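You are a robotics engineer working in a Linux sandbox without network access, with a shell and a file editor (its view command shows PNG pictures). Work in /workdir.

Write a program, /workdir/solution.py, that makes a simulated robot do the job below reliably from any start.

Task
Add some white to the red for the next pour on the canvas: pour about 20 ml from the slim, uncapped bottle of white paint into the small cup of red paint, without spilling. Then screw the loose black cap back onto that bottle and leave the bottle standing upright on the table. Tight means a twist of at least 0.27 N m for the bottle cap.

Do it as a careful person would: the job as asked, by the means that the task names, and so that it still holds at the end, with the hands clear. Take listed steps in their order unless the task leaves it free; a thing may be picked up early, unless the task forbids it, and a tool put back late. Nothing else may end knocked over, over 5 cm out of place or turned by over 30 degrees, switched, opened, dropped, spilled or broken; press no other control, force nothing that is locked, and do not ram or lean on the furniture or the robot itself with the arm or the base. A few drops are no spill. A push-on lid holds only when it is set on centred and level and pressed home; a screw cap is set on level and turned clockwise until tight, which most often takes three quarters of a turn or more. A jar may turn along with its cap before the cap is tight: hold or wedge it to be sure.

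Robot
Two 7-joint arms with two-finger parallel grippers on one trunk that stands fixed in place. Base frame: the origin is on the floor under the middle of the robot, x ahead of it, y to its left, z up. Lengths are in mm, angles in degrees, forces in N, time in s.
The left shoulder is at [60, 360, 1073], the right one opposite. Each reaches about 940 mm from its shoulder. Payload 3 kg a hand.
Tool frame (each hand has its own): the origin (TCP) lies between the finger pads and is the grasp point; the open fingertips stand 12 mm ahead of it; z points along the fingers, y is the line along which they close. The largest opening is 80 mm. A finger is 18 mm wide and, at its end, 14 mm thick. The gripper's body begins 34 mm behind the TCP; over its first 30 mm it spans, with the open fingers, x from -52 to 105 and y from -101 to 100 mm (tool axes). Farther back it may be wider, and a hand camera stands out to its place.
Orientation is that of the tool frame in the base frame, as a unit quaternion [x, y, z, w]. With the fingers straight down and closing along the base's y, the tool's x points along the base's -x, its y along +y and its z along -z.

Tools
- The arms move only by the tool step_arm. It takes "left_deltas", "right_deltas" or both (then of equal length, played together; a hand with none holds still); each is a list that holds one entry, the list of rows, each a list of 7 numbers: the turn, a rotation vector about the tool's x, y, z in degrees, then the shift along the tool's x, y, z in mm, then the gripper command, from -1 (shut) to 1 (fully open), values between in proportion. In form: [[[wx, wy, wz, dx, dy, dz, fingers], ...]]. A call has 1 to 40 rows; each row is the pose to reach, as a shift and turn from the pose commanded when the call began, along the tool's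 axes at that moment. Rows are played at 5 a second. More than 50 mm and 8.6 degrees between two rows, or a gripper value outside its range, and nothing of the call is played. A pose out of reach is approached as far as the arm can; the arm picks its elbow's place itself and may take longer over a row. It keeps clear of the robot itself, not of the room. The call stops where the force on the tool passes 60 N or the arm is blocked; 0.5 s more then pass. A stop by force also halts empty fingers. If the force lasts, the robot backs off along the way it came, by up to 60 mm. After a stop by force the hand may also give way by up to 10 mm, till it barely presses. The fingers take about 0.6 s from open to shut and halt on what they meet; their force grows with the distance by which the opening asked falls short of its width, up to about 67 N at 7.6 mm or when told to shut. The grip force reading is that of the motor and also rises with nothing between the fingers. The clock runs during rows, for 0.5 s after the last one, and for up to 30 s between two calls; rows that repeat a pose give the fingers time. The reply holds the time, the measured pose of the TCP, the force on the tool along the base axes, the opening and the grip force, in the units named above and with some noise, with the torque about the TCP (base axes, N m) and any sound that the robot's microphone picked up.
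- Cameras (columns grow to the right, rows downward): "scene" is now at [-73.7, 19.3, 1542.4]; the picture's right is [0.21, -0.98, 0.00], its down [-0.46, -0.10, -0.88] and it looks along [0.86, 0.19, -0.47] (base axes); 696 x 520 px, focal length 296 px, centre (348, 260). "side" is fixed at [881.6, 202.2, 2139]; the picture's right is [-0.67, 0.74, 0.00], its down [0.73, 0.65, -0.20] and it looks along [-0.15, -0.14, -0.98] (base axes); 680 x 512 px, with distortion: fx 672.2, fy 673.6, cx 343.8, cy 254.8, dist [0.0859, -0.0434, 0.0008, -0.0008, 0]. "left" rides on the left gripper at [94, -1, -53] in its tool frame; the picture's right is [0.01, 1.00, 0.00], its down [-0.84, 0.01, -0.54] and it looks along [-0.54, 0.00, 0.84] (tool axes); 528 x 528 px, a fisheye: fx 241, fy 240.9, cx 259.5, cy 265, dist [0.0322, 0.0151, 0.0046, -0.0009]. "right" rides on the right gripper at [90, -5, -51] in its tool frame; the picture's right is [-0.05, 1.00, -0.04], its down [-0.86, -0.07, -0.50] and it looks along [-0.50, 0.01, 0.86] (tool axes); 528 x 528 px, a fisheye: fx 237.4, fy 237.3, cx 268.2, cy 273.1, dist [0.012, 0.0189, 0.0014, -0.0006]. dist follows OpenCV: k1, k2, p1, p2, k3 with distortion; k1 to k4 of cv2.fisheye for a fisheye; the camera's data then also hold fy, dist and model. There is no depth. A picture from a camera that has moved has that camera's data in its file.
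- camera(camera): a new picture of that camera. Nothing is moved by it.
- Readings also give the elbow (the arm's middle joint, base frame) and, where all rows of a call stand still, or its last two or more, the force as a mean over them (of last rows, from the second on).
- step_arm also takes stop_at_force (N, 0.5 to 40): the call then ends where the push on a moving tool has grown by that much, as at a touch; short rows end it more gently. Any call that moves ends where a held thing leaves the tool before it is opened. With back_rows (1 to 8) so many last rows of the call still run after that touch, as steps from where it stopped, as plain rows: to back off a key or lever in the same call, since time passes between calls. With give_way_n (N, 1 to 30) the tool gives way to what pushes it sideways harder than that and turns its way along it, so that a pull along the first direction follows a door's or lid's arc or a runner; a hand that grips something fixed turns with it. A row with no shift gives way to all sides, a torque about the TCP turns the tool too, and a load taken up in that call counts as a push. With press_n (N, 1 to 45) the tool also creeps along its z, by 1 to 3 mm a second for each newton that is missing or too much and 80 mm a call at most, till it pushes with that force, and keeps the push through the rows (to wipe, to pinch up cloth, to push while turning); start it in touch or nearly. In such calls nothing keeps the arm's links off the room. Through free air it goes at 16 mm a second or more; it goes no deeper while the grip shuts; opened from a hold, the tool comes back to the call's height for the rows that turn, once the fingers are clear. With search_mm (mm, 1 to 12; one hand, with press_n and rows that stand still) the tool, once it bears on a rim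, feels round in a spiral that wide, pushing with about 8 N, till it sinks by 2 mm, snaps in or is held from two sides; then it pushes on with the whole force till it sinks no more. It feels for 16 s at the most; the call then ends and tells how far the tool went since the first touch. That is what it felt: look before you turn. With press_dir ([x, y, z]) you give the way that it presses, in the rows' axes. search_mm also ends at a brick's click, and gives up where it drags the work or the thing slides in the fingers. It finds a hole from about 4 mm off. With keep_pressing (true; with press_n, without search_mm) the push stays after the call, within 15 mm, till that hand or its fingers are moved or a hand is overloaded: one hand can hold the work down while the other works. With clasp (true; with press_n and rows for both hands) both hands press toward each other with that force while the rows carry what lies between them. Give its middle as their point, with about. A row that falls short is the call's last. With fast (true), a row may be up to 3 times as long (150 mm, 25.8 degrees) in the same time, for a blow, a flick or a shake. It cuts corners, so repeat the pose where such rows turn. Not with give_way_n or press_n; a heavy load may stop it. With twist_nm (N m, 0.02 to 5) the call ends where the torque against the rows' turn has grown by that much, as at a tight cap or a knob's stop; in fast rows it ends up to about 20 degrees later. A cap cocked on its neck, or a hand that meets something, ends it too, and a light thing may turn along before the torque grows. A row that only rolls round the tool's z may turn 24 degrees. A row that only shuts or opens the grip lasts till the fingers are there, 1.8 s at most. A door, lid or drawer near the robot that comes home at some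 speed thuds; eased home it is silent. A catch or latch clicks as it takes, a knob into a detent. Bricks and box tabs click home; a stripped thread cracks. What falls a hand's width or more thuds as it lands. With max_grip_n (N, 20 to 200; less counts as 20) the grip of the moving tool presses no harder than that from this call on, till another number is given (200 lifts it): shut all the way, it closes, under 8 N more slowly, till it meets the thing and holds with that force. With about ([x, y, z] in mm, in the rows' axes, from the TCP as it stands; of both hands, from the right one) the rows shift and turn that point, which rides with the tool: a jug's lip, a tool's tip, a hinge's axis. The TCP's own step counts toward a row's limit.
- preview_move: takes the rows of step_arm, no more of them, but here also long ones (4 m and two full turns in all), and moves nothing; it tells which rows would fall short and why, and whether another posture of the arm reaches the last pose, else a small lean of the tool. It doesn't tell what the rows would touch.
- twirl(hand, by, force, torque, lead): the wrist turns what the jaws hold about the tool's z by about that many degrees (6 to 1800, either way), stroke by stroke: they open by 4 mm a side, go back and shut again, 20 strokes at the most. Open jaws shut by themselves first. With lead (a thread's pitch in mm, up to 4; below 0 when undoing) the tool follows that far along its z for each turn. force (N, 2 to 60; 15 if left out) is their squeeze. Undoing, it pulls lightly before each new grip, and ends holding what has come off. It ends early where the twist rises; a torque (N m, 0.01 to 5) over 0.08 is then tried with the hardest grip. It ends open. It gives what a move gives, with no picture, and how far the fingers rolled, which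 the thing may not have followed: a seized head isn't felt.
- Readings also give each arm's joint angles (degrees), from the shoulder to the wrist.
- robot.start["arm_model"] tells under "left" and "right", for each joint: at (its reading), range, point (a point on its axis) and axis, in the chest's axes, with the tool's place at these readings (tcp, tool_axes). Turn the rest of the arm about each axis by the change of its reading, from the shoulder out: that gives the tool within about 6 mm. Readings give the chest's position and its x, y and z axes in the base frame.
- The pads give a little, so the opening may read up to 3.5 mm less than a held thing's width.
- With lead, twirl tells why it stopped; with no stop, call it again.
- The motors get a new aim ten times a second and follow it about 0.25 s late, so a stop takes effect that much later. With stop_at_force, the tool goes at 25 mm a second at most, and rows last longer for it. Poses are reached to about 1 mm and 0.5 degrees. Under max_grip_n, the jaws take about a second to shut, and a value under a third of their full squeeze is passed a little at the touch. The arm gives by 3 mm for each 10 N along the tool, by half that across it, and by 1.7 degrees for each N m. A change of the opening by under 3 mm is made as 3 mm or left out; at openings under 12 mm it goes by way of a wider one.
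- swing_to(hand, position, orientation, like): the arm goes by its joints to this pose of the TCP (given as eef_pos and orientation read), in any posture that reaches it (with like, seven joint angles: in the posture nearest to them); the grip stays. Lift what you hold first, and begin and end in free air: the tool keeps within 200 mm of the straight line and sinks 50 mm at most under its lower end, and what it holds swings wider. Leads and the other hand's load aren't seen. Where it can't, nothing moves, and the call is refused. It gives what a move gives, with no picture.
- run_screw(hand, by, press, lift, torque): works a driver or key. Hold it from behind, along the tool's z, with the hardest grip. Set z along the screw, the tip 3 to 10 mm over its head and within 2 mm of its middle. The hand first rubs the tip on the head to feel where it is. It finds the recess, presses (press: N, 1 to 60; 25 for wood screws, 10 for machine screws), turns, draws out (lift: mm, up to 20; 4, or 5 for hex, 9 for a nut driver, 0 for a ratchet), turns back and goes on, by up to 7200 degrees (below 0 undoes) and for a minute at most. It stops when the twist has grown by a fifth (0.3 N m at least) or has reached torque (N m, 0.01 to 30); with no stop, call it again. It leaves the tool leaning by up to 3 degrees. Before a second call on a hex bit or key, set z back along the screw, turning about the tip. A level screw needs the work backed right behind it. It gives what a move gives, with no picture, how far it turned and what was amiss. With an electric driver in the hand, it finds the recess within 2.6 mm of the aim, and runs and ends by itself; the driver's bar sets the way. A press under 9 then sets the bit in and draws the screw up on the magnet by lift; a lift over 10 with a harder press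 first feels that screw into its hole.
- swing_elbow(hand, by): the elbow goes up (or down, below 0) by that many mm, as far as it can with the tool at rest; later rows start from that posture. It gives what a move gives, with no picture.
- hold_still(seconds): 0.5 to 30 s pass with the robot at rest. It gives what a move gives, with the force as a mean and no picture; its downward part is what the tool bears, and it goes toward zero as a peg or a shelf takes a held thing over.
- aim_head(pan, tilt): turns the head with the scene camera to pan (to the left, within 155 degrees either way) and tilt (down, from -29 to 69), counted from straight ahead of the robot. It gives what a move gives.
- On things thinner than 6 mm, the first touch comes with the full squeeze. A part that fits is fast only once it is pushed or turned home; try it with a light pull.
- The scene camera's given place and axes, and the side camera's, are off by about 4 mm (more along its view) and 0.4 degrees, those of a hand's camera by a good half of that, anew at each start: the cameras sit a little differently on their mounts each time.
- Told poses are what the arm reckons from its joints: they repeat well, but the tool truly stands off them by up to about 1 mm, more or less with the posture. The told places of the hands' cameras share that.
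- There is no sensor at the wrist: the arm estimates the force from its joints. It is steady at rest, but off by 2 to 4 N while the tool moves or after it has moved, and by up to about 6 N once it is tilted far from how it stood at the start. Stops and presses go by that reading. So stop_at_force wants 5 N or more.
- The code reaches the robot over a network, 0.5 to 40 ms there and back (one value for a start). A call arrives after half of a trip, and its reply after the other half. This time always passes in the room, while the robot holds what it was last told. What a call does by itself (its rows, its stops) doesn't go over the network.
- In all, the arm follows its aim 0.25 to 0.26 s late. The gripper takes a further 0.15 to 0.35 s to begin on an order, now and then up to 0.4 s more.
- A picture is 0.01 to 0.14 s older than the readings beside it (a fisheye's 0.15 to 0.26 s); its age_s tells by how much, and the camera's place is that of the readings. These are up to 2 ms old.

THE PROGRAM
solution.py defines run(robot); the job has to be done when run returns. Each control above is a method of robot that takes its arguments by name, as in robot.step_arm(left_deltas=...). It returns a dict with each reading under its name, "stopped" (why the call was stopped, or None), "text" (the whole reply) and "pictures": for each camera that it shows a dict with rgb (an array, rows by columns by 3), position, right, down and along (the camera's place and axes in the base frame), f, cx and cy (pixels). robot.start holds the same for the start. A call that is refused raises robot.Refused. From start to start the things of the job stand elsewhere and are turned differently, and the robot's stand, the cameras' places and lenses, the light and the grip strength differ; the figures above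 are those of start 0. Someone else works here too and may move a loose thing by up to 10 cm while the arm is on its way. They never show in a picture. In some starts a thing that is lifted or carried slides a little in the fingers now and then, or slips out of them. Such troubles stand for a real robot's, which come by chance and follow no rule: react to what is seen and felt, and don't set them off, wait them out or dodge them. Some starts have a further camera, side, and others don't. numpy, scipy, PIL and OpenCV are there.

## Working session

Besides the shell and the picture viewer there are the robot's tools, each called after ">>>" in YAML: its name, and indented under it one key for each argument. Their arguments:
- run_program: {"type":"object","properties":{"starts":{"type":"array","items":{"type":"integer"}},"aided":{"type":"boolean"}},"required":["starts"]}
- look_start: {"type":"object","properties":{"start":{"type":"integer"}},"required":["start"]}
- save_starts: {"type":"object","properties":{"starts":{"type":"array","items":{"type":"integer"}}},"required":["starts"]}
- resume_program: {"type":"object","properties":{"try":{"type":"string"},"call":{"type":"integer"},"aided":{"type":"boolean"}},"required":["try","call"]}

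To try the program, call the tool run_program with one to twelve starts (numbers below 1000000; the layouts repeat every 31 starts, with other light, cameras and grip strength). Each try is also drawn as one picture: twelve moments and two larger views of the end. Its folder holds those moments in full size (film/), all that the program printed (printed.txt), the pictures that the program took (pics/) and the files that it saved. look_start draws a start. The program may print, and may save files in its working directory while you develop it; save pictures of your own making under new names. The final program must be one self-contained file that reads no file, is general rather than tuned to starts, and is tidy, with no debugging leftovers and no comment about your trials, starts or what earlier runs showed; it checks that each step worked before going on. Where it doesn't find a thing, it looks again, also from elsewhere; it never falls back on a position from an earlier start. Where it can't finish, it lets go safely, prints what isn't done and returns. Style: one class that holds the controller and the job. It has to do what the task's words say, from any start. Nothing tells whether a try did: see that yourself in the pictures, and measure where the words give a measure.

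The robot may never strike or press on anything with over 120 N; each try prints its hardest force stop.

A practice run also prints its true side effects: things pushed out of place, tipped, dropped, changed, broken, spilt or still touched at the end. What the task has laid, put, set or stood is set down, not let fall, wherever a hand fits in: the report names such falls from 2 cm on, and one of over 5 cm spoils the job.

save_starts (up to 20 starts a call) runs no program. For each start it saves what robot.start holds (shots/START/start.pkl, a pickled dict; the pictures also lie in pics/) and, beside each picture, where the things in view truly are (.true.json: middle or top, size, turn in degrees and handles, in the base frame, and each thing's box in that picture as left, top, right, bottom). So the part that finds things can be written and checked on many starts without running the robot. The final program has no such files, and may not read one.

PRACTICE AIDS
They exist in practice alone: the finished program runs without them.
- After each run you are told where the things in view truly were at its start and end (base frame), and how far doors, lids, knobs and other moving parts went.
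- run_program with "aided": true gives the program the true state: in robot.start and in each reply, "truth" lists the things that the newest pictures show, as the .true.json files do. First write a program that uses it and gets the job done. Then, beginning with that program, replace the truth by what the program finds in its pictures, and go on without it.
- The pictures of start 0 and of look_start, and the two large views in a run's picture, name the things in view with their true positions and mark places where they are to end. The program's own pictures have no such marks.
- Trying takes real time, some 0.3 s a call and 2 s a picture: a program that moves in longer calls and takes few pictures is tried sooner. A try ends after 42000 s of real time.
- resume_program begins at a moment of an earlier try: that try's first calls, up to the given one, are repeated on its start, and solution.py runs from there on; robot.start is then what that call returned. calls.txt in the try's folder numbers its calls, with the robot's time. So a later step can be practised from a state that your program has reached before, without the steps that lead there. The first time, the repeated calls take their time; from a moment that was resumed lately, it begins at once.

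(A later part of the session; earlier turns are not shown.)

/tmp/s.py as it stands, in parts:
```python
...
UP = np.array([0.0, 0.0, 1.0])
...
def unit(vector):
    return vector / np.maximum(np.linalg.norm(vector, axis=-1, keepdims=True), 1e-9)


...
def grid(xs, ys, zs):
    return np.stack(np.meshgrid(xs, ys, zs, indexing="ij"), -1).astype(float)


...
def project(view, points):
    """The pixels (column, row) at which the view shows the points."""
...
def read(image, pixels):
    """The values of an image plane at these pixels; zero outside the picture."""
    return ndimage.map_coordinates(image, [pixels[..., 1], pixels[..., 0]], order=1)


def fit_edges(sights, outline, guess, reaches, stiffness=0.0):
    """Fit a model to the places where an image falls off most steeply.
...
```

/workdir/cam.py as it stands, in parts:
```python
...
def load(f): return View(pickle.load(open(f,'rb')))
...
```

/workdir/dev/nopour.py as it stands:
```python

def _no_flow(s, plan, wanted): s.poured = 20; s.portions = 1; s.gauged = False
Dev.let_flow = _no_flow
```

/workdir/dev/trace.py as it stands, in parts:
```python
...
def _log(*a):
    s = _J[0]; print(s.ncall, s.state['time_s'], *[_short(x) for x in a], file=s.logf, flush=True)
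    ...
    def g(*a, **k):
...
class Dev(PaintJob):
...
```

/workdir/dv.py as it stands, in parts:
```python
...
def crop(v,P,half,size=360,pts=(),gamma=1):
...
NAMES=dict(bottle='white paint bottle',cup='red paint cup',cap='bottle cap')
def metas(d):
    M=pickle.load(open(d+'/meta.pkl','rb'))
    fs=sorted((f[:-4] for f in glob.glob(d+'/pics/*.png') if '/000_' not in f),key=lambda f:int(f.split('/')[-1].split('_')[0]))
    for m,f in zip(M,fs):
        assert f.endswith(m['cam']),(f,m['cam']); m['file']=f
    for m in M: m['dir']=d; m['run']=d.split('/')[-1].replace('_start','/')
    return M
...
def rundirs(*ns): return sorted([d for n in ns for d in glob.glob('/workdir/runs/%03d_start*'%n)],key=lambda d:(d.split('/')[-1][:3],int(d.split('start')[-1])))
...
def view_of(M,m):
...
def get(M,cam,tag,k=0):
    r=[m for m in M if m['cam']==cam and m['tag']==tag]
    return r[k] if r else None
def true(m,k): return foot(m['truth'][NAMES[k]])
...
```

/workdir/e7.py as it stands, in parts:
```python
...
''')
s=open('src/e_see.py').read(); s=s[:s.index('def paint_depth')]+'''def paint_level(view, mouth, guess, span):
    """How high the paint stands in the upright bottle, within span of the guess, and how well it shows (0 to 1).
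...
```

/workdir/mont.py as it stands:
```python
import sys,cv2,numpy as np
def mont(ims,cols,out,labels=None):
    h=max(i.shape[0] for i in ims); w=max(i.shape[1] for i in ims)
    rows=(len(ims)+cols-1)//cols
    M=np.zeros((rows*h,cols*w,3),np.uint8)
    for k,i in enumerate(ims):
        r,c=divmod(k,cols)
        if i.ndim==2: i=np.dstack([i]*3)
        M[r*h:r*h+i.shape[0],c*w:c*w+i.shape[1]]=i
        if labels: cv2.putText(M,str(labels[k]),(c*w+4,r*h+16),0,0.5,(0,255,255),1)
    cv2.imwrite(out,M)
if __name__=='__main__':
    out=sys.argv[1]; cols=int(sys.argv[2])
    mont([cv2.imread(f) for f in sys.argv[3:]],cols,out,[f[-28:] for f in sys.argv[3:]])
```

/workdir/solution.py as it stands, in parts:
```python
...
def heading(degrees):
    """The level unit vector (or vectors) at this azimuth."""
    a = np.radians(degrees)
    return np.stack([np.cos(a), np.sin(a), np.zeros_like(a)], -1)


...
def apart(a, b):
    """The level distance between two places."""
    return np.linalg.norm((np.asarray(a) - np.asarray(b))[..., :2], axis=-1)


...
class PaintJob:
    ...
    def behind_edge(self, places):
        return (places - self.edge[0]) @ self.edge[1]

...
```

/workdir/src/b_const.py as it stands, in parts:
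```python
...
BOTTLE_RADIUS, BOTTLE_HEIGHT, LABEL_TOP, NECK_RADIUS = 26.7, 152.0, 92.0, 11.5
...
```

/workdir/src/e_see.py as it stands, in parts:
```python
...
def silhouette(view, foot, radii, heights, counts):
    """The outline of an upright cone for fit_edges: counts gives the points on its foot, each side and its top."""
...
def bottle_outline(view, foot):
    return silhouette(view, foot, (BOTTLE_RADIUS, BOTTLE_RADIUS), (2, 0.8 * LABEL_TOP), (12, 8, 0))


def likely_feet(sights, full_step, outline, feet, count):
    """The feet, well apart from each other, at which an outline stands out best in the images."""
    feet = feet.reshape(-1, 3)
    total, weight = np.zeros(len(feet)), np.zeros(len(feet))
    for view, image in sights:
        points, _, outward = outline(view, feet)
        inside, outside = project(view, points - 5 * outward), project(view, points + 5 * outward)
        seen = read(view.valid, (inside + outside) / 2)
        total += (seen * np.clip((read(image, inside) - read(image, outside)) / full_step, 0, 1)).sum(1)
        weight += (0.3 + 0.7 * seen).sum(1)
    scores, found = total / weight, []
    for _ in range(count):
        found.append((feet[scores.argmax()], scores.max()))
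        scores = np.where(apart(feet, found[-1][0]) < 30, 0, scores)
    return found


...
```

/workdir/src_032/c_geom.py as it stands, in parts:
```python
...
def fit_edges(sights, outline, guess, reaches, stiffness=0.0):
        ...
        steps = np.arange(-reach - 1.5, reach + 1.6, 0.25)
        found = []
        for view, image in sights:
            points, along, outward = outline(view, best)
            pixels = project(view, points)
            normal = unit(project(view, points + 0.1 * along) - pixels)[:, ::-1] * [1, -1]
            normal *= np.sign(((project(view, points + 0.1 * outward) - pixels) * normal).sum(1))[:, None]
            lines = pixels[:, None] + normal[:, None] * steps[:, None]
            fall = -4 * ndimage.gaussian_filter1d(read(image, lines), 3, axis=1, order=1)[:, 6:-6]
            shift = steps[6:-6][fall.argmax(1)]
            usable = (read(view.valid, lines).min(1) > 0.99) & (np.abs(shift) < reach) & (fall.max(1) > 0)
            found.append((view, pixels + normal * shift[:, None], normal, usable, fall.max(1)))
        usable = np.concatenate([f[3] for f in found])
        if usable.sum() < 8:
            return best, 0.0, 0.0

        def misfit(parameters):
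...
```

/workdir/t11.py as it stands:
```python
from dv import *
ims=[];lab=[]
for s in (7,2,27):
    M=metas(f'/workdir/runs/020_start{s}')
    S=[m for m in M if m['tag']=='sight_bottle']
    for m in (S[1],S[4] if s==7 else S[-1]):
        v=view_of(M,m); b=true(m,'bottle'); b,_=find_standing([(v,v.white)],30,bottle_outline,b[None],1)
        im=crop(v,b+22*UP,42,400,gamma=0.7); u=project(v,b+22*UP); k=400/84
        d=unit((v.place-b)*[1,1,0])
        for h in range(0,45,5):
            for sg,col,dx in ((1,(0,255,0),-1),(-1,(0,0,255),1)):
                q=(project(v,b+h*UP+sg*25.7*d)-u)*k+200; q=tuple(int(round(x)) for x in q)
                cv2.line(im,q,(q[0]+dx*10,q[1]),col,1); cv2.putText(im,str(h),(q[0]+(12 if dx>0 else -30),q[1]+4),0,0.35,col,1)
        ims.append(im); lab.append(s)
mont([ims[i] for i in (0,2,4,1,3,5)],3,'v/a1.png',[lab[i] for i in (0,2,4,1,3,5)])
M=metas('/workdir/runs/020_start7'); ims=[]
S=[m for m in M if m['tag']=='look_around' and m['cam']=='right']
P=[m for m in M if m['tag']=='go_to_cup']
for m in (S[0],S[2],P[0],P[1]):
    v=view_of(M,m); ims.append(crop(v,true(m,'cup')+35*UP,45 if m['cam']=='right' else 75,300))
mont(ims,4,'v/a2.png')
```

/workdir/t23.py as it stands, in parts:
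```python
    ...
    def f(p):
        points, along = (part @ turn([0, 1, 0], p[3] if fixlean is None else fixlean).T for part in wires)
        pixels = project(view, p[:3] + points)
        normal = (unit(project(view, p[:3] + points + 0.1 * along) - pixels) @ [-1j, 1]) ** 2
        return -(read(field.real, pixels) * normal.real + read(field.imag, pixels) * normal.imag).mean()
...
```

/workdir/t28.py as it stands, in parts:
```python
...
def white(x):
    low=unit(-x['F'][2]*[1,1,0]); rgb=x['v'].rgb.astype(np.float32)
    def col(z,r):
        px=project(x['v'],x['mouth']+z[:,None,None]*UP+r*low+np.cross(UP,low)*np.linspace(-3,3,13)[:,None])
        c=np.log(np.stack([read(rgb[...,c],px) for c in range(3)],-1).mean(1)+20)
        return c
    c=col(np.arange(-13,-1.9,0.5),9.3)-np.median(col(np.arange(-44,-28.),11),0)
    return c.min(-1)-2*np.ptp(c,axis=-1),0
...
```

```bash
cd /workdir && cat > dev/mover.py <<'E'

_todo = {'bottle', 'cup', 'cap'}
def _displace(s, k):
    if k not in _todo or getattr(s, k) is None: return
    _todo.discard(k); rng = np.random.default_rng(int(abs(s.robot.start['right_eef_pos'][0]) * 10) + len(k) + ord(k[1]))
    for _ in range(200):
        p = getattr(s, k) + rng.uniform(25, 100) * heading(rng.uniform(0, 360))
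        if 40 < s.behind_edge(p) < 230 and all(apart(p, getattr(s, o)) > 75 for o in ('bottle', 'cup', 'cap') if o != k and getattr(s, o) is not None): break
    _log('MOVED', k, getattr(s, k), p); print('moved', k, (getattr(s, k) - p)[:2].round()); setattr(s, k, p)
_sv, _gc, _fc = Dev.survey, Dev.go_to_cup, Dev.find_cap
def _a(s): _sv(s); _displace(s, 'bottle')
def _b(s): _displace(s, 'cup'); return _gc(s)
def _c(s):
    _fc(s)
    if 'take_cap' in s.stack: _displace(s, 'cap')
Dev.survey, Dev.go_to_cup, Dev.find_cap = _a, _b, _c
E
cat src/*.py dev/trace.py dev/nopour.py dev/mover.py > solution.py; python -c "import solution"
```

```text
(no output)
```

>>> run_program:
  starts: [519,520,521,522,523,524,525,526,527,528]
  aided: true

```text
start 519: the program ran to its end; ended at 274 s after 210 calls; force stops 0; side effects: none; picture: runs/034_start519/film.png
truly, at the start (base frame, mm): white paint bottle middle [683.0, 20.0, 878.0], turned -11.0 degrees; red paint cup middle [829.0, 52.0, 828.0], turned -83.0 degrees; bottle cap middle [819.0, -139.0, 810.0], turned -118.0 degrees; scale tare button middle [919.0, -137.0, 821.0], slid to -0.0 (shut 0.0, open 2.0)
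truly, at the end (base frame, mm): white paint bottle middle [739.0, 15.0, 878.0], turned -4.0 degrees; red paint cup middle [829.0, 52.0, 828.0], turned -83.0 degrees
truly, parts that move: scale tare button slides from 0 (shut) to 2 (open) mm: -0 at the start, -0 to -0 on the way, -0 at the end; spray bottle trigger turns from 0 (shut) to 20 (open) degrees: -0 at the start, -0 to -0 on the way, -0 at the end; orange pot lid turns from 0 (shut) to 130 (open) degrees: -0 at the start, -0 to -0 on the way, -0 at the end
moved bottle [-52. -20.]
Setback in pouring the white paint: the bottle doesn't stand where it was seen
moved cup [ -6. -54.]
moved cap [-67.   4.]
Done: about 20 ml poured, the cap is tight and the bottle stands.

start 520: the program ran to its end; ended at 303 s after 216 calls; force stops 0; side effects: none; picture: runs/034_start520/film.png
truly, at the start (base frame, mm): white paint bottle middle [788.0, -104.0, 876.0], turned 143.0 degrees; red paint cup middle [849.0, 63.0, 826.0], turned -86.0 degrees
truly, at the end (base frame, mm): white paint bottle middle [742.0, 1.0, 876.0], turned 145.0 degrees; red paint cup middle [849.0, 63.0, 826.0], turned -86.0 degrees
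truly, parts that move: scale tare button slides from 0 (shut) to 2 (open) mm: -0 at the start, -0 to -0 on the way, -0 at the end; spray bottle trigger turns from 0 (shut) to 20 (open) degrees: -0 at the start, -0 to -0 on the way, -0 at the end; orange pot lid turns from 0 (shut) to 130 (open) degrees: -0 at the start, -0 to -0 on the way, -0 at the end
moved bottle [ 29. -51.]
Setback in pouring the white paint: the bottle doesn't stand where it was seen
moved cup [ 38. -10.]
moved cap [  4. -95.]
Done: about 20 ml poured, the cap is tight and the bottle stands.

start 521: the program ran to its end; ended at 408 s after 307 calls; force stops 0; side effects: none; picture: runs/034_start521/film.png
truly, at the start (base frame, mm): white paint bottle middle [875.0, 30.0, 883.0], turned 161.0 degrees; red paint cup middle [726.0, 196.0, 833.0], turned -147.0 degrees
truly, at the end (base frame, mm): white paint bottle middle [785.0, -90.0, 883.0], turned 153.0 degrees; red paint cup middle [726.0, 196.0, 833.0], turned -147.0 degrees
truly, parts that move: scale tare button slides from 0 (shut) to 2 (open) mm: -0 at the start, -0 to -0 on the way, -0 at the end; orange pot lid turns from 0 (shut) to 130 (open) degrees: -0 at the start, -0 to -0 on the way, -0 at the end; spray bottle trigger turns from 0 (shut) to 20 (open) degrees: -0 at the start, -0 to -0 on the way, -0 at the end
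moved bottle [45. 73.]
Setback in pouring the white paint: the bottle doesn't stand where it was seen
moved cup [-51.  74.]
Setback in pouring the white paint: the cup isn't where the bottle can be tipped over it
moved cap [ 1. 61.]
Done: about 20 ml poured, the cap is tight and the bottle stands.

start 522: the program ran to its end; ended at 274 s after 205 calls; force stops 0; side effects: none; picture: runs/034_start522/film.png
truly, at the start (base frame, mm): white paint bottle middle [781.0, -7.0, 883.0], turned 107.0 degrees; red paint cup middle [789.0, 237.0, 833.0], turned -116.0 degrees; bottle cap middle [817.0, -281.0, 815.0], turned -72.0 degrees
truly, at the end (base frame, mm): white paint bottle middle [785.0, -90.0, 883.0], turned 106.0 degrees; red paint cup middle [789.0, 237.0, 833.0], turned -116.0 degrees
truly, parts that move: scale tare button slides from 0 (shut) to 2 (open) mm: -0 at the start, -0 to -0 on the way, -0 at the end; spray bottle trigger turns from 0 (shut) to 20 (open) degrees: -0 at the start, -0 to -0 on the way, -0 at the end; orange pot lid turns from 0 (shut) to 130 (open) degrees: -0 at the start, -0 to -0 on the way, -0 at the end; purple pot lid turns from 0 (shut) to 130 (open) degrees: -0 at the start, -0 to -0 on the way, -0 at the end
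moved bottle [-26.  45.]
Setback in pouring the white paint: the bottle doesn't stand where it was seen
moved cup [  6. -57.]
moved cap [-87.   5.]
Done: about 20 ml poured, the cap is tight and the bottle stands.

start 523: the program ran to its end; ended at 478 s after 363 calls; force stops 0; side effects: none; picture: runs/034_start523/film.png
truly, at the start (base frame, mm): white paint bottle middle [778.0, -66.0, 872.0], turned 60.0 degrees; red paint cup middle [769.0, 34.0, 821.0], turned 58.0 degrees; bottle cap middle [786.0, -261.0, 803.0], turned -90.0 degrees
truly, at the end (base frame, mm): white paint bottle middle [740.0, -90.0, 872.0], turned 53.0 degrees; red paint cup middle [769.0, 34.0, 821.0], turned 58.0 degrees
truly, parts that move: scale tare button slides from 0 (shut) to 2 (open) mm: -0 at the start, -0 to -0 on the way, -0 at the end; spray bottle trigger turns from 0 (shut) to 20 (open) degrees: -0 at the start, -0 to -0 on the way, -0 at the end; orange pot lid turns from 0 (shut) to 130 (open) degrees: -0 at the start, -0 to -0 on the way, -0 at the end; purple pot lid turns from 0 (shut) to 130 (open) degrees: -0 at the start, -0 to -0 on the way, -0 at the end
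moved bottle [-18.  40.]
Setback in pouring the white paint: the bottle doesn't stand where it was seen
moved cup [-46. -57.]
Setback in screwing the cap on: the bottle didn't come down on the table
Setback in screwing the cap on: the bottle didn't come down on the table
Setback in screwing the cap on: the bottle didn't come down on the table
moved cap [-32.  56.]
Setback in screwing the cap on: the cap didn't go on
Not done: screwing the cap on, leaving the bottle standing (about 20 ml poured).

start 524: the program ran to its end; ended at 306 s after 218 calls; force stops 0; side effects: none; picture: runs/034_start524/film.png
truly, at the start (base frame, mm): white paint bottle middle [727.0, 5.0, 874.0], turned -138.0 degrees; red paint cup middle [742.0, 262.0, 824.0], turned -64.0 degrees
truly, at the end (base frame, mm): white paint bottle middle [785.0, -88.0, 874.0], turned -138.0 degrees; red paint cup middle [742.0, 262.0, 824.0], turned -64.0 degrees
truly, parts that move: scale tare button slides from 0 (shut) to 2 (open) mm: -0 at the start, -0 to -0 on the way, -0 at the end; spray bottle trigger turns from 0 (shut) to 20 (open) degrees: -0 at the start, -0 to -0 on the way, -0 at the end
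moved bottle [-56.  30.]
Setback in pouring the white paint: the bottle doesn't stand where it was seen
moved cup [-66.  36.]
moved cap [ 88. -26.]
Done: about 20 ml poured, the cap is tight and the bottle stands.

start 525: the program ran to its end; ended at 410 s after 258 calls; force stops 0; side effects: none; picture: runs/034_start525/film.png
truly, at the start (base frame, mm): white paint bottle middle [757.0, 56.0, 873.0], turned -149.0 degrees; red paint cup middle [753.0, 226.0, 823.0], turned 149.0 degrees; bottle cap middle [839.0, -141.0, 804.0], turned -56.0 degrees
truly, at the end (base frame, mm): white paint bottle middle [783.0, -90.0, 873.0], turned -158.0 degrees; red paint cup middle [753.0, 226.0, 823.0], turned 149.0 degrees
truly, parts that move: scale tare button slides from 0 (shut) to 2 (open) mm: -0 at the start, -0 to -0 on the way, -0 at the end; spray bottle trigger turns from 0 (shut) to 20 (open) degrees: -0 at the start, -0 to -0 on the way, -0 at the end
moved bottle [ 23. -77.]
Setback in pouring the white paint: the bottle doesn't stand where it was seen
moved cup [-75.  28.]
moved cap [-19.  24.]
Done: about 20 ml poured, the cap is tight and the bottle stands.

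start 526: the program ran to its end; ended at 423 s after 310 calls; force stops 0; side effects: none; picture: runs/034_start526/film.png
truly, at the start (base frame, mm): white paint bottle middle [790.0, -106.0, 878.0], turned -137.0 degrees; red paint cup middle [785.0, 93.0, 828.0], turned -154.0 degrees; bottle cap middle [797.0, -187.0, 810.0], turned -78.0 degrees; scale tare button middle [905.0, -195.0, 821.0], slid to -0.0 (shut 0.0, open 2.0); sponge middle [927.0, -360.0, 818.0]
truly, at the end (base frame, mm): white paint bottle middle [741.0, -13.0, 878.0], turned -110.0 degrees; red paint cup middle [785.0, 93.0, 828.0], turned -154.0 degrees
truly, parts that move: scale tare button slides from 0 (shut) to 2 (open) mm: -0 at the start, -0 to -0 on the way, -0 at the end; orange pot lid turns from 0 (shut) to 130 (open) degrees: -0 at the start, -0 to -0 on the way, -0 at the end; spray bottle trigger turns from 0 (shut) to 20 (open) degrees: -0 at the start, -0 to -0 on the way, -0 at the end
moved bottle [ 64. -68.]
Setback in pouring the white paint: the bottle doesn't stand where it was seen
moved cup [ 48. -28.]
Setback in screwing the cap on: the bottle has slid in the fingers
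Setback in screwing the cap on: the left hand didn't get where it was sent (stopped in row 11 (left hand): the held thing left the tool; the commanded pose is now the measured one)
moved cap [-26. -33.]
Done: about 20 ml poured, the cap is tight and the bottle stands.

start 527: the program ran to its end; ended at 280 s after 220 calls; force stops 0; side effects: none; picture: runs/034_start527/film.png
truly, at the start (base frame, mm): white paint bottle middle [876.0, 222.0, 881.0], turned -102.0 degrees; red paint cup middle [675.0, 129.0, 831.0], turned 165.0 degrees; bottle cap middle [799.0, -122.0, 812.0], turned -59.0 degrees
truly, at the end (base frame, mm): white paint bottle middle [876.0, 222.0, 881.0], turned -102.0 degrees; red paint cup middle [675.0, 129.0, 831.0], turned 165.0 degrees
truly, parts that move: scale tare button slides from 0 (shut) to 2 (open) mm: -0 at the start, -0 to -0 on the way, -0 at the end
Setback in pouring the white paint: the bottle isn't to be seen standing
Setback in pouring the white paint: the bottle isn't to be seen standing
Setback in pouring the white paint: the bottle isn't to be seen standing
Setback in pouring the white paint: the bottle isn't to be seen standing
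Setback in pouring the white paint: the bottle isn't to be seen standing
Not done: pouring the white paint, screwing the cap on, leaving the bottle standing (about 0 ml poured).

start 528: the program ran to its end; ended at 369 s after 268 calls; force stops 0; side effects: none; picture: runs/034_start528/film.png
truly, at the start (base frame, mm): white paint bottle middle [742.0, -71.0, 885.0], turned -102.0 degrees; red paint cup middle [703.0, 223.0, 835.0], turned 44.0 degrees; bottle cap middle [755.0, -220.0, 816.0], turned -73.0 degrees
truly, at the end (base frame, mm): white paint bottle middle [724.0, 0.0, 885.0], turned -95.0 degrees; red paint cup middle [703.0, 223.0, 835.0], turned 44.0 degrees
truly, parts that move: scale tare button slides from 0 (shut) to 2 (open) mm: -0 at the start, -0 to -0 on the way, -0 at the end; spray bottle trigger turns from 0 (shut) to 20 (open) degrees: -0 at the start, -0 to -0 on the way, -0 at the end; orange pot lid turns from 0 (shut) to 130 (open) degrees: -0 at the start, -0 to -0 on the way, -0 at the end
moved bottle [ 49. -31.]
Setback in pouring the white paint: the bottle doesn't stand where it was seen
Setback in pouring the white paint: the bottle has slid in the fingers
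moved cup [27. 31.]
moved cap [-87. -35.]
Done: about 20 ml poured, the cap is tight and the bottle stands.
```

```bash
cd /workdir; ./lg 34 527 'find_standing' | head -6; python - <<'E'
from dv import *
M=metas('runs/034_start527')
ims=[]
for m in M[:4]:
    v=view_of(M,m); b=true(M[3],'bottle')
    ims.append(crop(v,b+60*UP,70,400,pts=[bottle_outline(v,b)[0]]))
for m in M[:4]:
    ims.append(cv2.resize(cv2.imread(m['file']+'.png'),(400,400)))
mont(ims,4,'v/a.png')
E
```

```text
14 15.1   = find_standing ([676.1 130 801.8] 0.62)
14 15.1   = find_standing ([874.4 219.7 805.6] 0.27)
28 32   = find_standing ([675 129 804.3] 0.64)
28 32   = find_standing ([876.3 221.5 804.1] 0.26)
42 50.3   = find_standing ([674.6 128 802.9] 0.61)
42 50.3   = find_standing ([936.1 216.3 799.3] 0.20)
```

View /workdir/v/a.png

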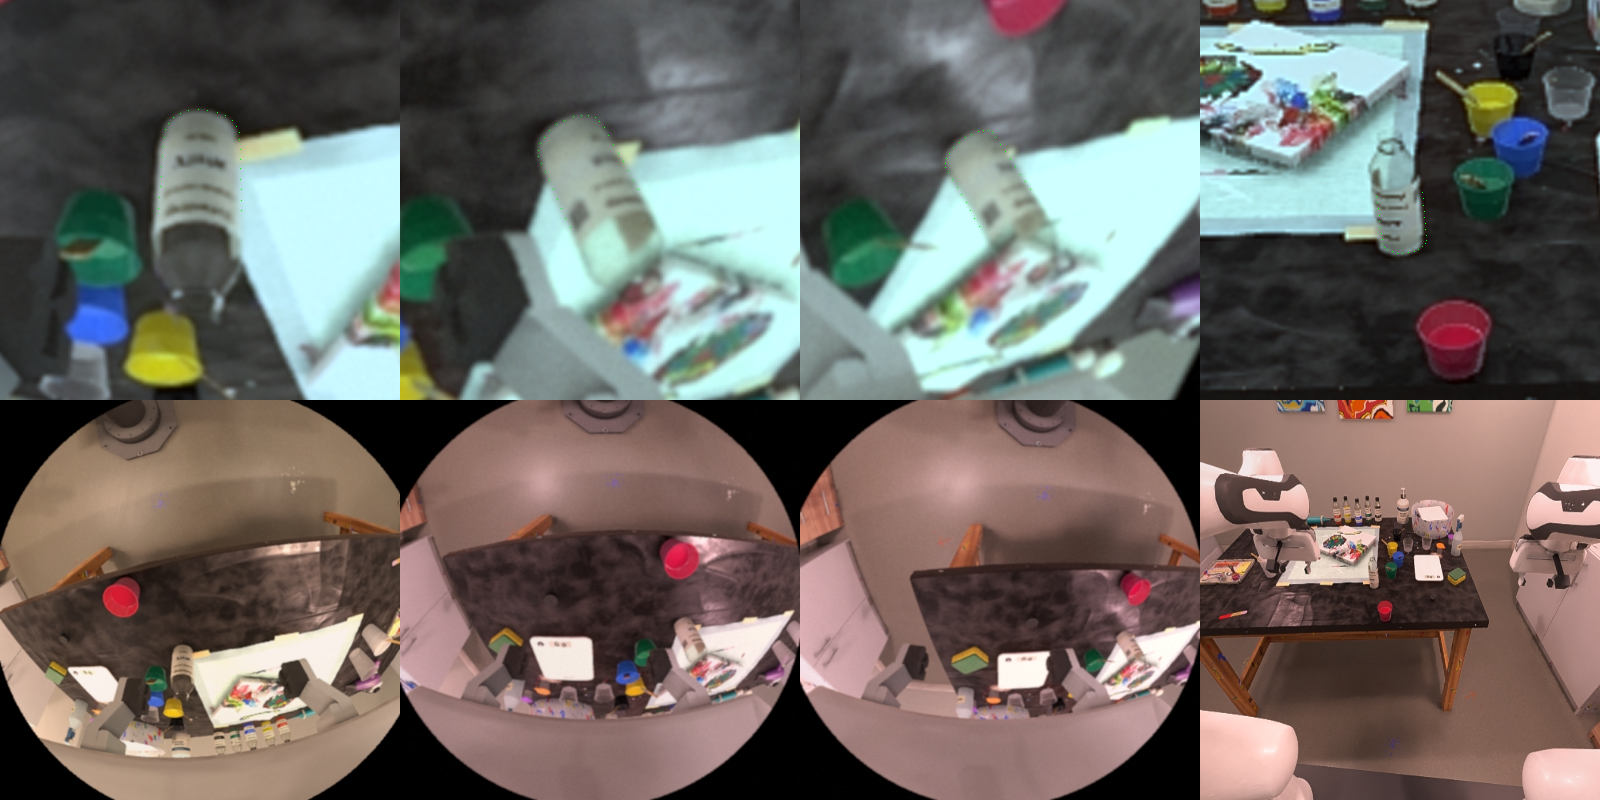

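```bash
cd /workdir && ./lc 34 523 '> close_bottle' 22 | sed 's/cap\[.*//'; echo ...; ./lc 34 523 'MOVED cap' 45 | sed 's/bottle\[[^]]*\] t0//'
```

```text
127 141.5 > close_bottle
127 141.5 > steady_bottle
127 141.5 > move_bottle wait
127 141.5   = plan_stand {merit=25 spot=[740 -90 801.1] yaw=20.49}
130 145.7 pic 40 left [740.2 -88.3 936.1] 51.80 bottle[740, -88, 952] t0 
130 145.7 > stand_bottle [740 -90 801.1] 20.49
136 156.1 ! stand_bottle RuntimeError("the bottle didn't come down on the table")
136 156.1 ! move_bottle RuntimeError("the bottle didn't come down on the table")
136 156.1 ! steady_bottle RuntimeError("the bottle didn't come down on the table")
136 156.1 ! close_bottle RuntimeError("the bottle didn't come down on the table")
136 156.1 > let_go
136 156.1 > clear_hand right
137 156.8 > stand_bottle [740.5 -88.8 801.1] 4.49
143 173.4 ! stand_bottle RuntimeError("the bottle didn't come down on the table")
143 173.4 ! let_go RuntimeError("the bottle didn't come down on the table")
143 173.4 > let_go
143 173.4 > clear_hand right
144 174.1 > stand_bottle [740.5 -88.8 801.1] 4.49
149 188.1      step_arm ["stopped in row 11 (left hand): FORCE [741.5 -88.4 855.8] [0.8 -0.5 1.8] 51.80
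149 188.1 > release_bottle
155 193.9 pic 41 left [741.5 -88.5 855.8] 67.70 bottle[742, -88, 872] t0 
156 195.4   = release_bottle left
...
273 350.5 MOVED cap [781 -262 801.1] [812.8 -317.8 801.1]
277 355.6 pic 73 right [812.9 -317 921.9] 79.90  cap[786, -261, 803] t0
278 355.6   = find_disc ([777.8 -352.8 816.5] -0 False)
278 355.6   = take_cap False
278 355.6 > take_cap
279 357.5 > find_cap
282 360.6 pic 75 right [728.6 -322.3 1051.5] 79.90  cap[786, -261, 803] t0
284 360.6   = find_disc ([780.8 -262.8 816.5] 0.72 False)
288 367.6 pic 78 right [780.3 -261.9 921.9] 79.90  cap[786, -261, 803] t0
289 367.6   = find_disc ([784.8 -263.8 816.5] 0.60 False)
289 367.6 > feel_table right [784.8 -263.8 801.1] <a>
294 375.7   = feel_table False
294 375.7   = take_cap False
294 375.7 > take_cap
295 378 > find_cap
298 382.4 pic 80 right [723.8 -271.6 1049.5] 79.90  cap[786, -261, 803] t0
300 382.4   = find_disc ([780.8 -261.8 816.5] 0.70 False)
304 389.3 pic 83 right [780.6 -261.7 919.4] 79.90  cap[786, -261, 803] t0
305 389.3   = find_disc ([784.8 -263.8 816.5] 0.61 False)
305 389.3 > feel_table right [784.8 -263.8 801.1] <a>
308 396   = feel_table False
308 396   = take_cap False
308 396 > take_cap
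309 398.3 > find_cap
312 402.7 pic 85 right [723.9 -271.9 1049.6] 79.90  cap[786, -261, 803] t0
314 402.7   = find_disc ([780.8 -261.8 816.5] 0.69 False)
318 409.6 pic 88 right [780.7 -261.6 920] 79.90  cap[786, -261, 803] t0
319 409.6   = find_disc ([785.8 -263.8 816.5] 0.62 False)
319 409.6 > feel_table right [785.8 -263.8 801.1] <a>
323 417   = feel_table False
323 417   = take_cap False
323 417 > take_cap
324 419.3 > find_cap
327 423.7 pic 90 right [723.9 -272 1049.6] 79.90  cap[786, -261, 803] t0
329 423.7   = find_disc ([780.8 -261.8 816.5] 0.69 False)
333 430.7 pic 93 right [780.9 -261.9 920] 79.90  cap[786, -261, 803] t0
334 430.7   = find_disc ([784.8 -263.8 816.5] 0.62 False)
334 430.7 > feel_table right [784.8 -263.8 801.1] <a>
337 437.4   = feel_table False
337 437.4   = take_cap False
337 437.4 > take_cap
338 439.7 > find_cap
341 444 pic 95 right [723.9 -271.1 1049.3] 79.90  cap[786, -261, 803] t0
343 444   = find_disc ([780.8 -261.8 816.5] 0.70 False)
347 451 pic 98 right [780.4 -261.2 919.7] 79.90  cap[786, -261, 803] t0
```

```bash
cd /workdir && cat > t7.py <<'E'
from dv import *
import re
S={}; E=[]
for d in rundirs(*range(12,40)):
    try: M=metas(d)
    except Exception as e: continue
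    s=int(d.split('start')[-1])
    if len(M)<4 or [m['cam'] for m in M[:4]]!=['left','right','right','scene'] or NAMES['bottle'] not in M[3]['truth']: continue
    S[s]=d
D={}
for s,d in S.items():
    M=metas(d)
    for k in range(0,12,4):
        if [m['cam'] for m in M[k:k+4]]==['left','right','right','scene']:
            V=[view_of(M,m) for m in M[k:k+4]]
            for v in V: v.rgb=None; v.grey=None; v.valid=v.valid.astype(np.uint8); v.white=v.white.astype(np.float16); v.red=None
            D[s,k]=(V,true(M[3],'bottle'))
    L=open(d+'/log.txt').read()
    t=re.search(r' map (\S+)',L); g=re.search(r'> gauge_paint \[\S+ \S+ ([\d.]+)\]',L); f=re.findall(r'step_arm \["stopped in row \d+ \(right hand\).*?\] \[\S+ \S+ ([\d.]+)\]',L)
    z=M[3]['truth'][NAMES['bottle']]['foot_top_z'][0]
    if t: E.append((s,float(t[1])-z,float(g[1])-152-z if g else np.nan,float(f[0])-12-z if f else np.nan))
pickle.dump(D,open('v/surveys.pkl','wb'))
E=np.array(E); print(len(D),len(E)); print(np.nanmedian(E,0),np.nanstd(E,0),np.nanmin(E,0),np.nanmax(E,0)); print(E[np.argsort(-np.abs(E[:,1]))[:6]])
E
python t7.py
```

```text
80 65
[275.    -0.01  -0.15   0.9 ] [227.89   1.75   0.83  30.8 ] [ 0.   -2.85 -2.1  -0.6 ] [528.     6.14   2.4   86.2 ]
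[[523.     6.14   1.      nan]
 [  1.     3.97    nan   1.1 ]
 [ 12.     3.18    nan   2.9 ]
 [509.     3.14   2.4    0.7 ]
 [ 51.     3.12    nan   3.3 ]
 [ 20.    -2.85    nan   2.6 ]]
```

```bash
cd /workdir && ./lg 34 523 'find_standing' | head -2; cat > t8.py <<'E'
from dv import *
import sys,multiprocessing as mp
D=pickle.load(open('v/surveys.pkl','rb'))
feet=grid(np.arange(610,1000,6),np.arange(-350,540,6),800+np.array([-10,0,10])).reshape(-1,3)
def one(k):
    V,b=D[k]
    for v in V: v.valid=v.valid.astype(np.float32); v.white=v.white.astype(np.float32)
    S=[(v,v.white) for v in V]
    F=[(fit_edges(S,bottle_outline,f,(4,2),0.3*UP),sc) for f,sc in likely_feet(S,30,bottle_outline,feet,6)]
    t=max([(sh*sc,sc,sh,*(f-b)) for (f,sh,_),sc in F if apart(f,b)<12],default=(0,)*6)
    f=max([(sh*sc,sc,sh,*f[:2]) for (f,sh,_),sc in F if apart(f,b)>=12],default=(0,)*5)
    return k,np.array(t),np.array(f)
R=mp.Pool(2).map(one,list(D))
for k,t,f in sorted(R,key=lambda r:r[1][0]-r[2][0])[:14]: print(k,k[0]%31,t,f)
print('false max',sorted(r[2][0].round(2).item() for r in R)[-8:],'true min',sorted(r[1][0].round(2).item() for r in R)[:8])
E
time python t8.py
```

```text
14 16   = find_standing ([768.7 33.3 793.2] 0.59)
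14 16   = find_standing ([779.4 -67.9 809.1] 0.53)
(527, 8) 0 [ 0.16  0.58  0.28 -7.65 -2.24  2.86] [  0.2    0.49   0.4  936.17 216.32]
(527, 4) 0 [ 0.26  0.66  0.39  0.29 -0.51  0.07] [  0.24   0.54   0.45 938.4  -50.89]
(0, 0) 0 [ 0.31  0.66  0.47 -1.48 -2.9   2.98] [  0.29   0.61   0.48 935.52 -51.79]
(527, 0) 0 [ 0.27  0.61  0.45 -1.55 -2.3   1.63] [   0.23    0.49    0.46  953.59 -169.88]
(31, 0) 0 [ 0.45  0.69  0.65  1.8   0.41 -3.07] [  0.29   0.59   0.49 941.69 -52.04]
(513, 4) 17 [ 0.39  0.84  0.46 -0.6  -0.35  1.45] [  0.21   0.58   0.37 982.42 388.1 ]
(506, 0) 10 [ 0.42  0.89  0.47  2.99 -2.22 -2.86] [   0.21    0.54    0.39  941.91 -201.07]
(368, 0) 27 [ 0.58  0.94  0.62  2.93 -0.29 -0.61] [   0.36    0.64    0.55  920.49 -148.1 ]
(521, 0) 25 [ 0.58  0.95  0.62  2.07  2.25 -0.38] [  0.35   0.72   0.49 907.84  42.17]
(20, 0) 20 [ 0.45  0.86  0.52  4.59 -0.24 -3.52] [  0.21   0.47   0.46 835.29 103.57]
(5, 0) 5 [0.57 0.86 0.67 1.66 0.55 0.02] [   0.32    0.6     0.54  923.88 -173.44]
(523, 0) 27 [ 0.53  0.93  0.57  1.42 -1.93 14.12] [   0.26    0.56    0.46  916.9  -147.58]
(25, 0) 25 [0.58 0.95 0.62 1.78 0.34 0.88] [  0.31   0.7    0.45 907.68  40.19]
(505, 0) 9 [0.5  0.75 0.67 0.84 1.79 1.05] [  0.23   0.61   0.38 980.96 324.21]
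false max [0.32, 0.33, 0.33, 0.33, 0.33, 0.35, 0.35, 0.36] true min [0.16, 0.26, 0.27, 0.31, 0.39, 0.42, 0.45, 0.45]
real	0m43.737s
user	1m21.690s
sys	0m3.205s
```

```bash
cd /workdir && cat > t9.py <<'E'
from dv import *
import dv,inspect,sys,multiprocessing as mp
D=pickle.load(open('v/surveys.pkl','rb'))
src=open('src/c_geom.py').read()+open('src/e_see.py').read()
src=src.replace("fall = -4 * ndimage.gaussian_filter1d(read(image, lines), 3, axis=1, order=1)[:, 6:-6]","fall = np.abs(4 * ndimage.gaussian_filter1d(read(image, lines), 3, axis=1, order=1)[:, 6:-6])")
src=src.replace("np.clip((read(image, inside) - read(image, outside)) / full_step, 0, 1)","np.clip(stp(read(image, inside), read(image, outside), image) / full_step, 0, 1)")
exec(src)
def stp(i,o,image):
    return np.minimum(np.abs(i-o), i-0.35*np.percentile(image[::4,::4],99))
feet=grid(np.arange(610,1000,6),np.arange(-350,540,6),800+np.array([-10,0,10])).reshape(-1,3)
def one(k):
    V,b=D[k]
    for v in V: v.valid=v.valid.astype(np.float32); v.white=v.white.astype(np.float32)
    S=[(v,v.white) for v in V]
    F=[(fit_edges(S,bottle_outline,f,(4,2),0.3*UP),sc) for f,sc in likely_feet(S,30,bottle_outline,feet,6)]
    t=max([(sh*sc,sc,sh,*(f-b)) for (f,sh,_),sc in F if apart(f,b)<12],default=(0,)*6)
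    f=max([(sh*sc,sc,sh,*f[:2]) for (f,sh,_),sc in F if apart(f,b)>=12],default=(0,)*5)
    return k,np.array(t),np.array(f)
R=mp.Pool(2).map(one,list(D))
for k,t,f in sorted(R,key=lambda r:r[1][0]-r[2][0])[:10]: print(k,k[0]%31,t,f)
print('false max',sorted(r[2][0].round(2).item() for r in R)[-8:],'true min',sorted(r[1][0].round(2).item() for r in R)[:8])
print(np.std([r[1][3:] for r in R],0),np.abs([r[1][3:] for r in R]).max(0))
E
time python t9.py
```

```text
(29, 0) 29 [ 0.34  0.78  0.43  0.39  2.68 12.44] [   0.25    0.51    0.48  957.23 -116.06]
(513, 4) 17 [ 0.38  0.81  0.47 -0.39 -0.3   1.49] [  0.28   0.67   0.41 975.45 387.27]
(527, 4) 0 [ 0.41  0.79  0.52  3.48  3.36 -3.53] [  0.25   0.52   0.48 937.64 -51.12]
(506, 0) 10 [ 0.42  0.83  0.5   3.01 -1.93 -0.13] [  0.25   0.54   0.46 949.23 -96.75]
(368, 0) 27 [ 0.53  0.86  0.62  2.93 -0.29 -0.61] [   0.35    0.6     0.58  919.39 -147.85]
(521, 0) 25 [ 0.51  0.83  0.62  1.99  2.25 -0.39] [  0.33   0.66   0.5  908.13  42.2 ]
(20, 0) 20 [ 0.4   0.75  0.53  4.67 -0.25 -3.67] [  0.2    0.46   0.43 950.52 503.9 ]
(527, 8) 0 [ 0.5   0.78  0.64  2.13  4.31 -3.96] [  0.28   0.63   0.46 954.81 247.29]
(14, 0) 14 [ 0.47  0.83  0.57  1.63 -0.91 24.57] [  0.25   0.65   0.38 998.6  415.4 ]
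(182, 0) 27 [ 0.5   0.76  0.66  3.21 -0.51  0.73] [   0.28    0.55    0.51  918.53 -145.43]
false max [0.32, 0.33, 0.33, 0.34, 0.35, 0.35, 0.36, 0.37] true min [0.34, 0.38, 0.4, 0.41, 0.42, 0.47, 0.47, 0.47]
[1.4  1.48 4.15] [ 4.71  4.31 24.57]
real	0m46.607s
user	1m26.586s
sys	0m3.011s
```

```bash
cd /workdir && cat > t10.py <<'E'
from dv import *
import re
D=pickle.load(open('v/surveys.pkl','rb')); Z={}
for d in rundirs(*range(12,40)):
    s=int(d.split('start')[-1])
    if (s,0) not in D or not os.path.exists(d+'/log.txt'): continue
    m=re.search(r'= find_standing \(\[\S+ \S+ ([\d.]+)\] ([\d.]+)',open(d+'/log.txt').read())
    if m: Z[s]=(float(m[1])-D[s,0][1][2],float(m[2]))
a=np.array(list(Z.values())); print(len(a),a.mean(0),a.std(0),a.min(0),a.max(0),np.sort(a[:,1])[:6]); pickle.dump(Z,open('v/cupz.pkl','wb'))
E
python t10.py
python - <<'E'
for f in ('t8.py','t9.py'):
    s=open(f).read()
    s=s.replace("    S=[(v,v.white)","    z=b[2]+pickle.load(open('v/cupz.pkl','rb')).get(k[0],(1,))[0]; feet=grid(np.arange(610,1000,4),np.arange(-350,540,4),[z])\n    S=[(v,v.white)").replace("0.3*UP","30*UP").replace("[:14]","[:7]").replace("[:10]","[:7]")
    open(f,'w').write(s)
E
python t8.py; python t9.py
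```

```text
66 [0.03 0.66] [1.55 0.1 ] [-3.2   0.37] [4.5  0.94] [0.37 0.4  0.49 0.5  0.52 0.53]
(527, 8) 0 [ 0.21  0.57  0.36  2.96 -1.58 -2.2 ] [   0.17    0.55    0.31  959.13 -168.09]
(527, 0) 0 [ 0.24  0.63  0.38  2.31 -0.43 -2.2 ] [  0.19   0.51   0.38 952.68 -65.17]
(527, 4) 0 [ 0.26  0.69  0.38  2.5   0.93 -2.2 ] [  0.18   0.5    0.37 957.75 -51.23]
(0, 0) 0 [ 0.33  0.67  0.5   1.44 -3.27  0.9 ] [   0.19    0.57    0.34  953.04 -170.16]
(513, 4) 17 [ 0.37  0.83  0.45 -0.1  -0.42  0.8 ] [  0.19   0.57   0.33 994.42 391.75]
(31, 0) 0 [ 0.42  0.69  0.62  0.33  0.35 -1.4 ] [  0.23   0.59   0.39 949.2  -51.81]
(5, 0) 5 [ 0.54  0.88  0.62  1.84  0.73 -1.4 ] [   0.34    0.59    0.58  924.9  -173.28]
false max [0.28, 0.28, 0.28, 0.29, 0.29, 0.3, 0.34, 0.35] true min [0.21, 0.24, 0.26, 0.33, 0.37, 0.42, 0.44, 0.45]
(513, 4) 17 [ 0.36  0.82  0.45 -0.08 -0.44  0.8 ] [  0.28   0.67   0.42 993.41 391.07]
(525, 0) 29 [ 0.47  0.8   0.59  1.92  0.67 -2.1 ] [  0.27   0.58   0.46 955.73 235.15]
(506, 0) 10 [ 0.41  0.86  0.48  2.85 -1.75 -0.3 ] [   0.21    0.56    0.38  946.96 -201.  ]
(29, 0) 29 [ 0.42  0.73  0.58 -0.16  1.57  2.  ] [   0.2     0.49    0.41  966.13 -113.94]
(4, 0) 4 [ 0.48  0.8   0.6   1.7   1.39 -3.2 ] [  0.26   0.58   0.45 953.83 291.  ]
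(20, 0) 20 [ 0.42  0.77  0.54  4.26 -0.31 -2.2 ] [  0.19   0.45   0.44 943.79 494.27]
(521, 8) 25 [ 0.52  0.85  0.61  2.31  2.67 -0.8 ] [   0.29    0.59    0.49  977.63 -143.35]
false max [0.3, 0.3, 0.31, 0.31, 0.31, 0.31, 0.32, 0.33] true min [0.36, 0.41, 0.42, 0.42, 0.43, 0.43, 0.43, 0.46]
[1.25 1.24 1.53] [4.52 2.76 4.5 ]
```

```bash
cd /workdir && python - <<'E'
s=open('t9.py').read()
s=s[:s.index("    t=max(")]+'''
    out=[]
    G=[]
    for v in V:
        im=np.log(cv2.GaussianBlur(v.white,(0,0),0.7)+20); dn,ac=np.gradient(im); G.append((ac,dn,im))
    for (f,sh,_),sc in F:
        o=[];col=[]
        for v,(ac,dn,im) in zip(V,G):
            P,A,_=silhouette(v,f,(BOTTLE_RADIUS,)*2,(2,92),(12,12,0))
            px=project(v,P); n=unit(project(v,P+0.1*A)-px)@[-1j,1]
            sl=read(ac,px)+1j*read(dn,px); w=read(v.valid,px)
            o.append(((w*np.abs(sl)/np.hypot(np.abs(sl),0.02)*np.cos(2*np.angle(sl/n))).sum(),(0.3+0.7*w).sum()))
        o=np.array(o).sum(0)
        out.append((apart(f,b)<12,sc,sh,o[0]/o[1]))
    return k,np.array(out)
R=mp.Pool(2).map(one,list(D))
pickle.dump(R,open('v/R.pkl','wb'))
for nm,g in dict(cur=lambda a:a[:,1]*a[:,2],sc=lambda a:a[:,1],ori=lambda a:a[:,3],so=lambda a:a[:,1]*a[:,3],all=lambda a:a[:,1]*a[:,2]*a[:,3]).items():
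    T=np.array([(g(a)[a[:,0]>0].max(),g(a)[a[:,0]==0].max()) for k,a in R])
    print(nm,np.sort(T[:,0])[:4],np.sort(T[:,1])[-4:],np.sort(T[:,0]/T[:,1])[:5])
'''
open('t11.py','w').write(s)
E
python t11.py
```

```text
cur [0.36 0.41 0.42 0.42] [0.31 0.31 0.32 0.33] [1.3  1.74 1.78 1.79 1.82]
sc [0.7  0.72 0.73 0.73] [0.67 0.69 0.71 0.72] [1.1  1.14 1.18 1.24 1.31]
ori [0.57 0.61 0.62 0.64] [0.44 0.45 0.47 0.47] [1.61 1.69 1.72 1.77 1.79]
so [0.42 0.45 0.47 0.5 ] [0.26 0.26 0.27 0.29] [2.24 2.3  2.45 2.49 2.51]
all [0.24 0.26 0.26 0.27] [0.1  0.1  0.1  0.11] [3.69 4.03 4.06 4.45 4.59]
```

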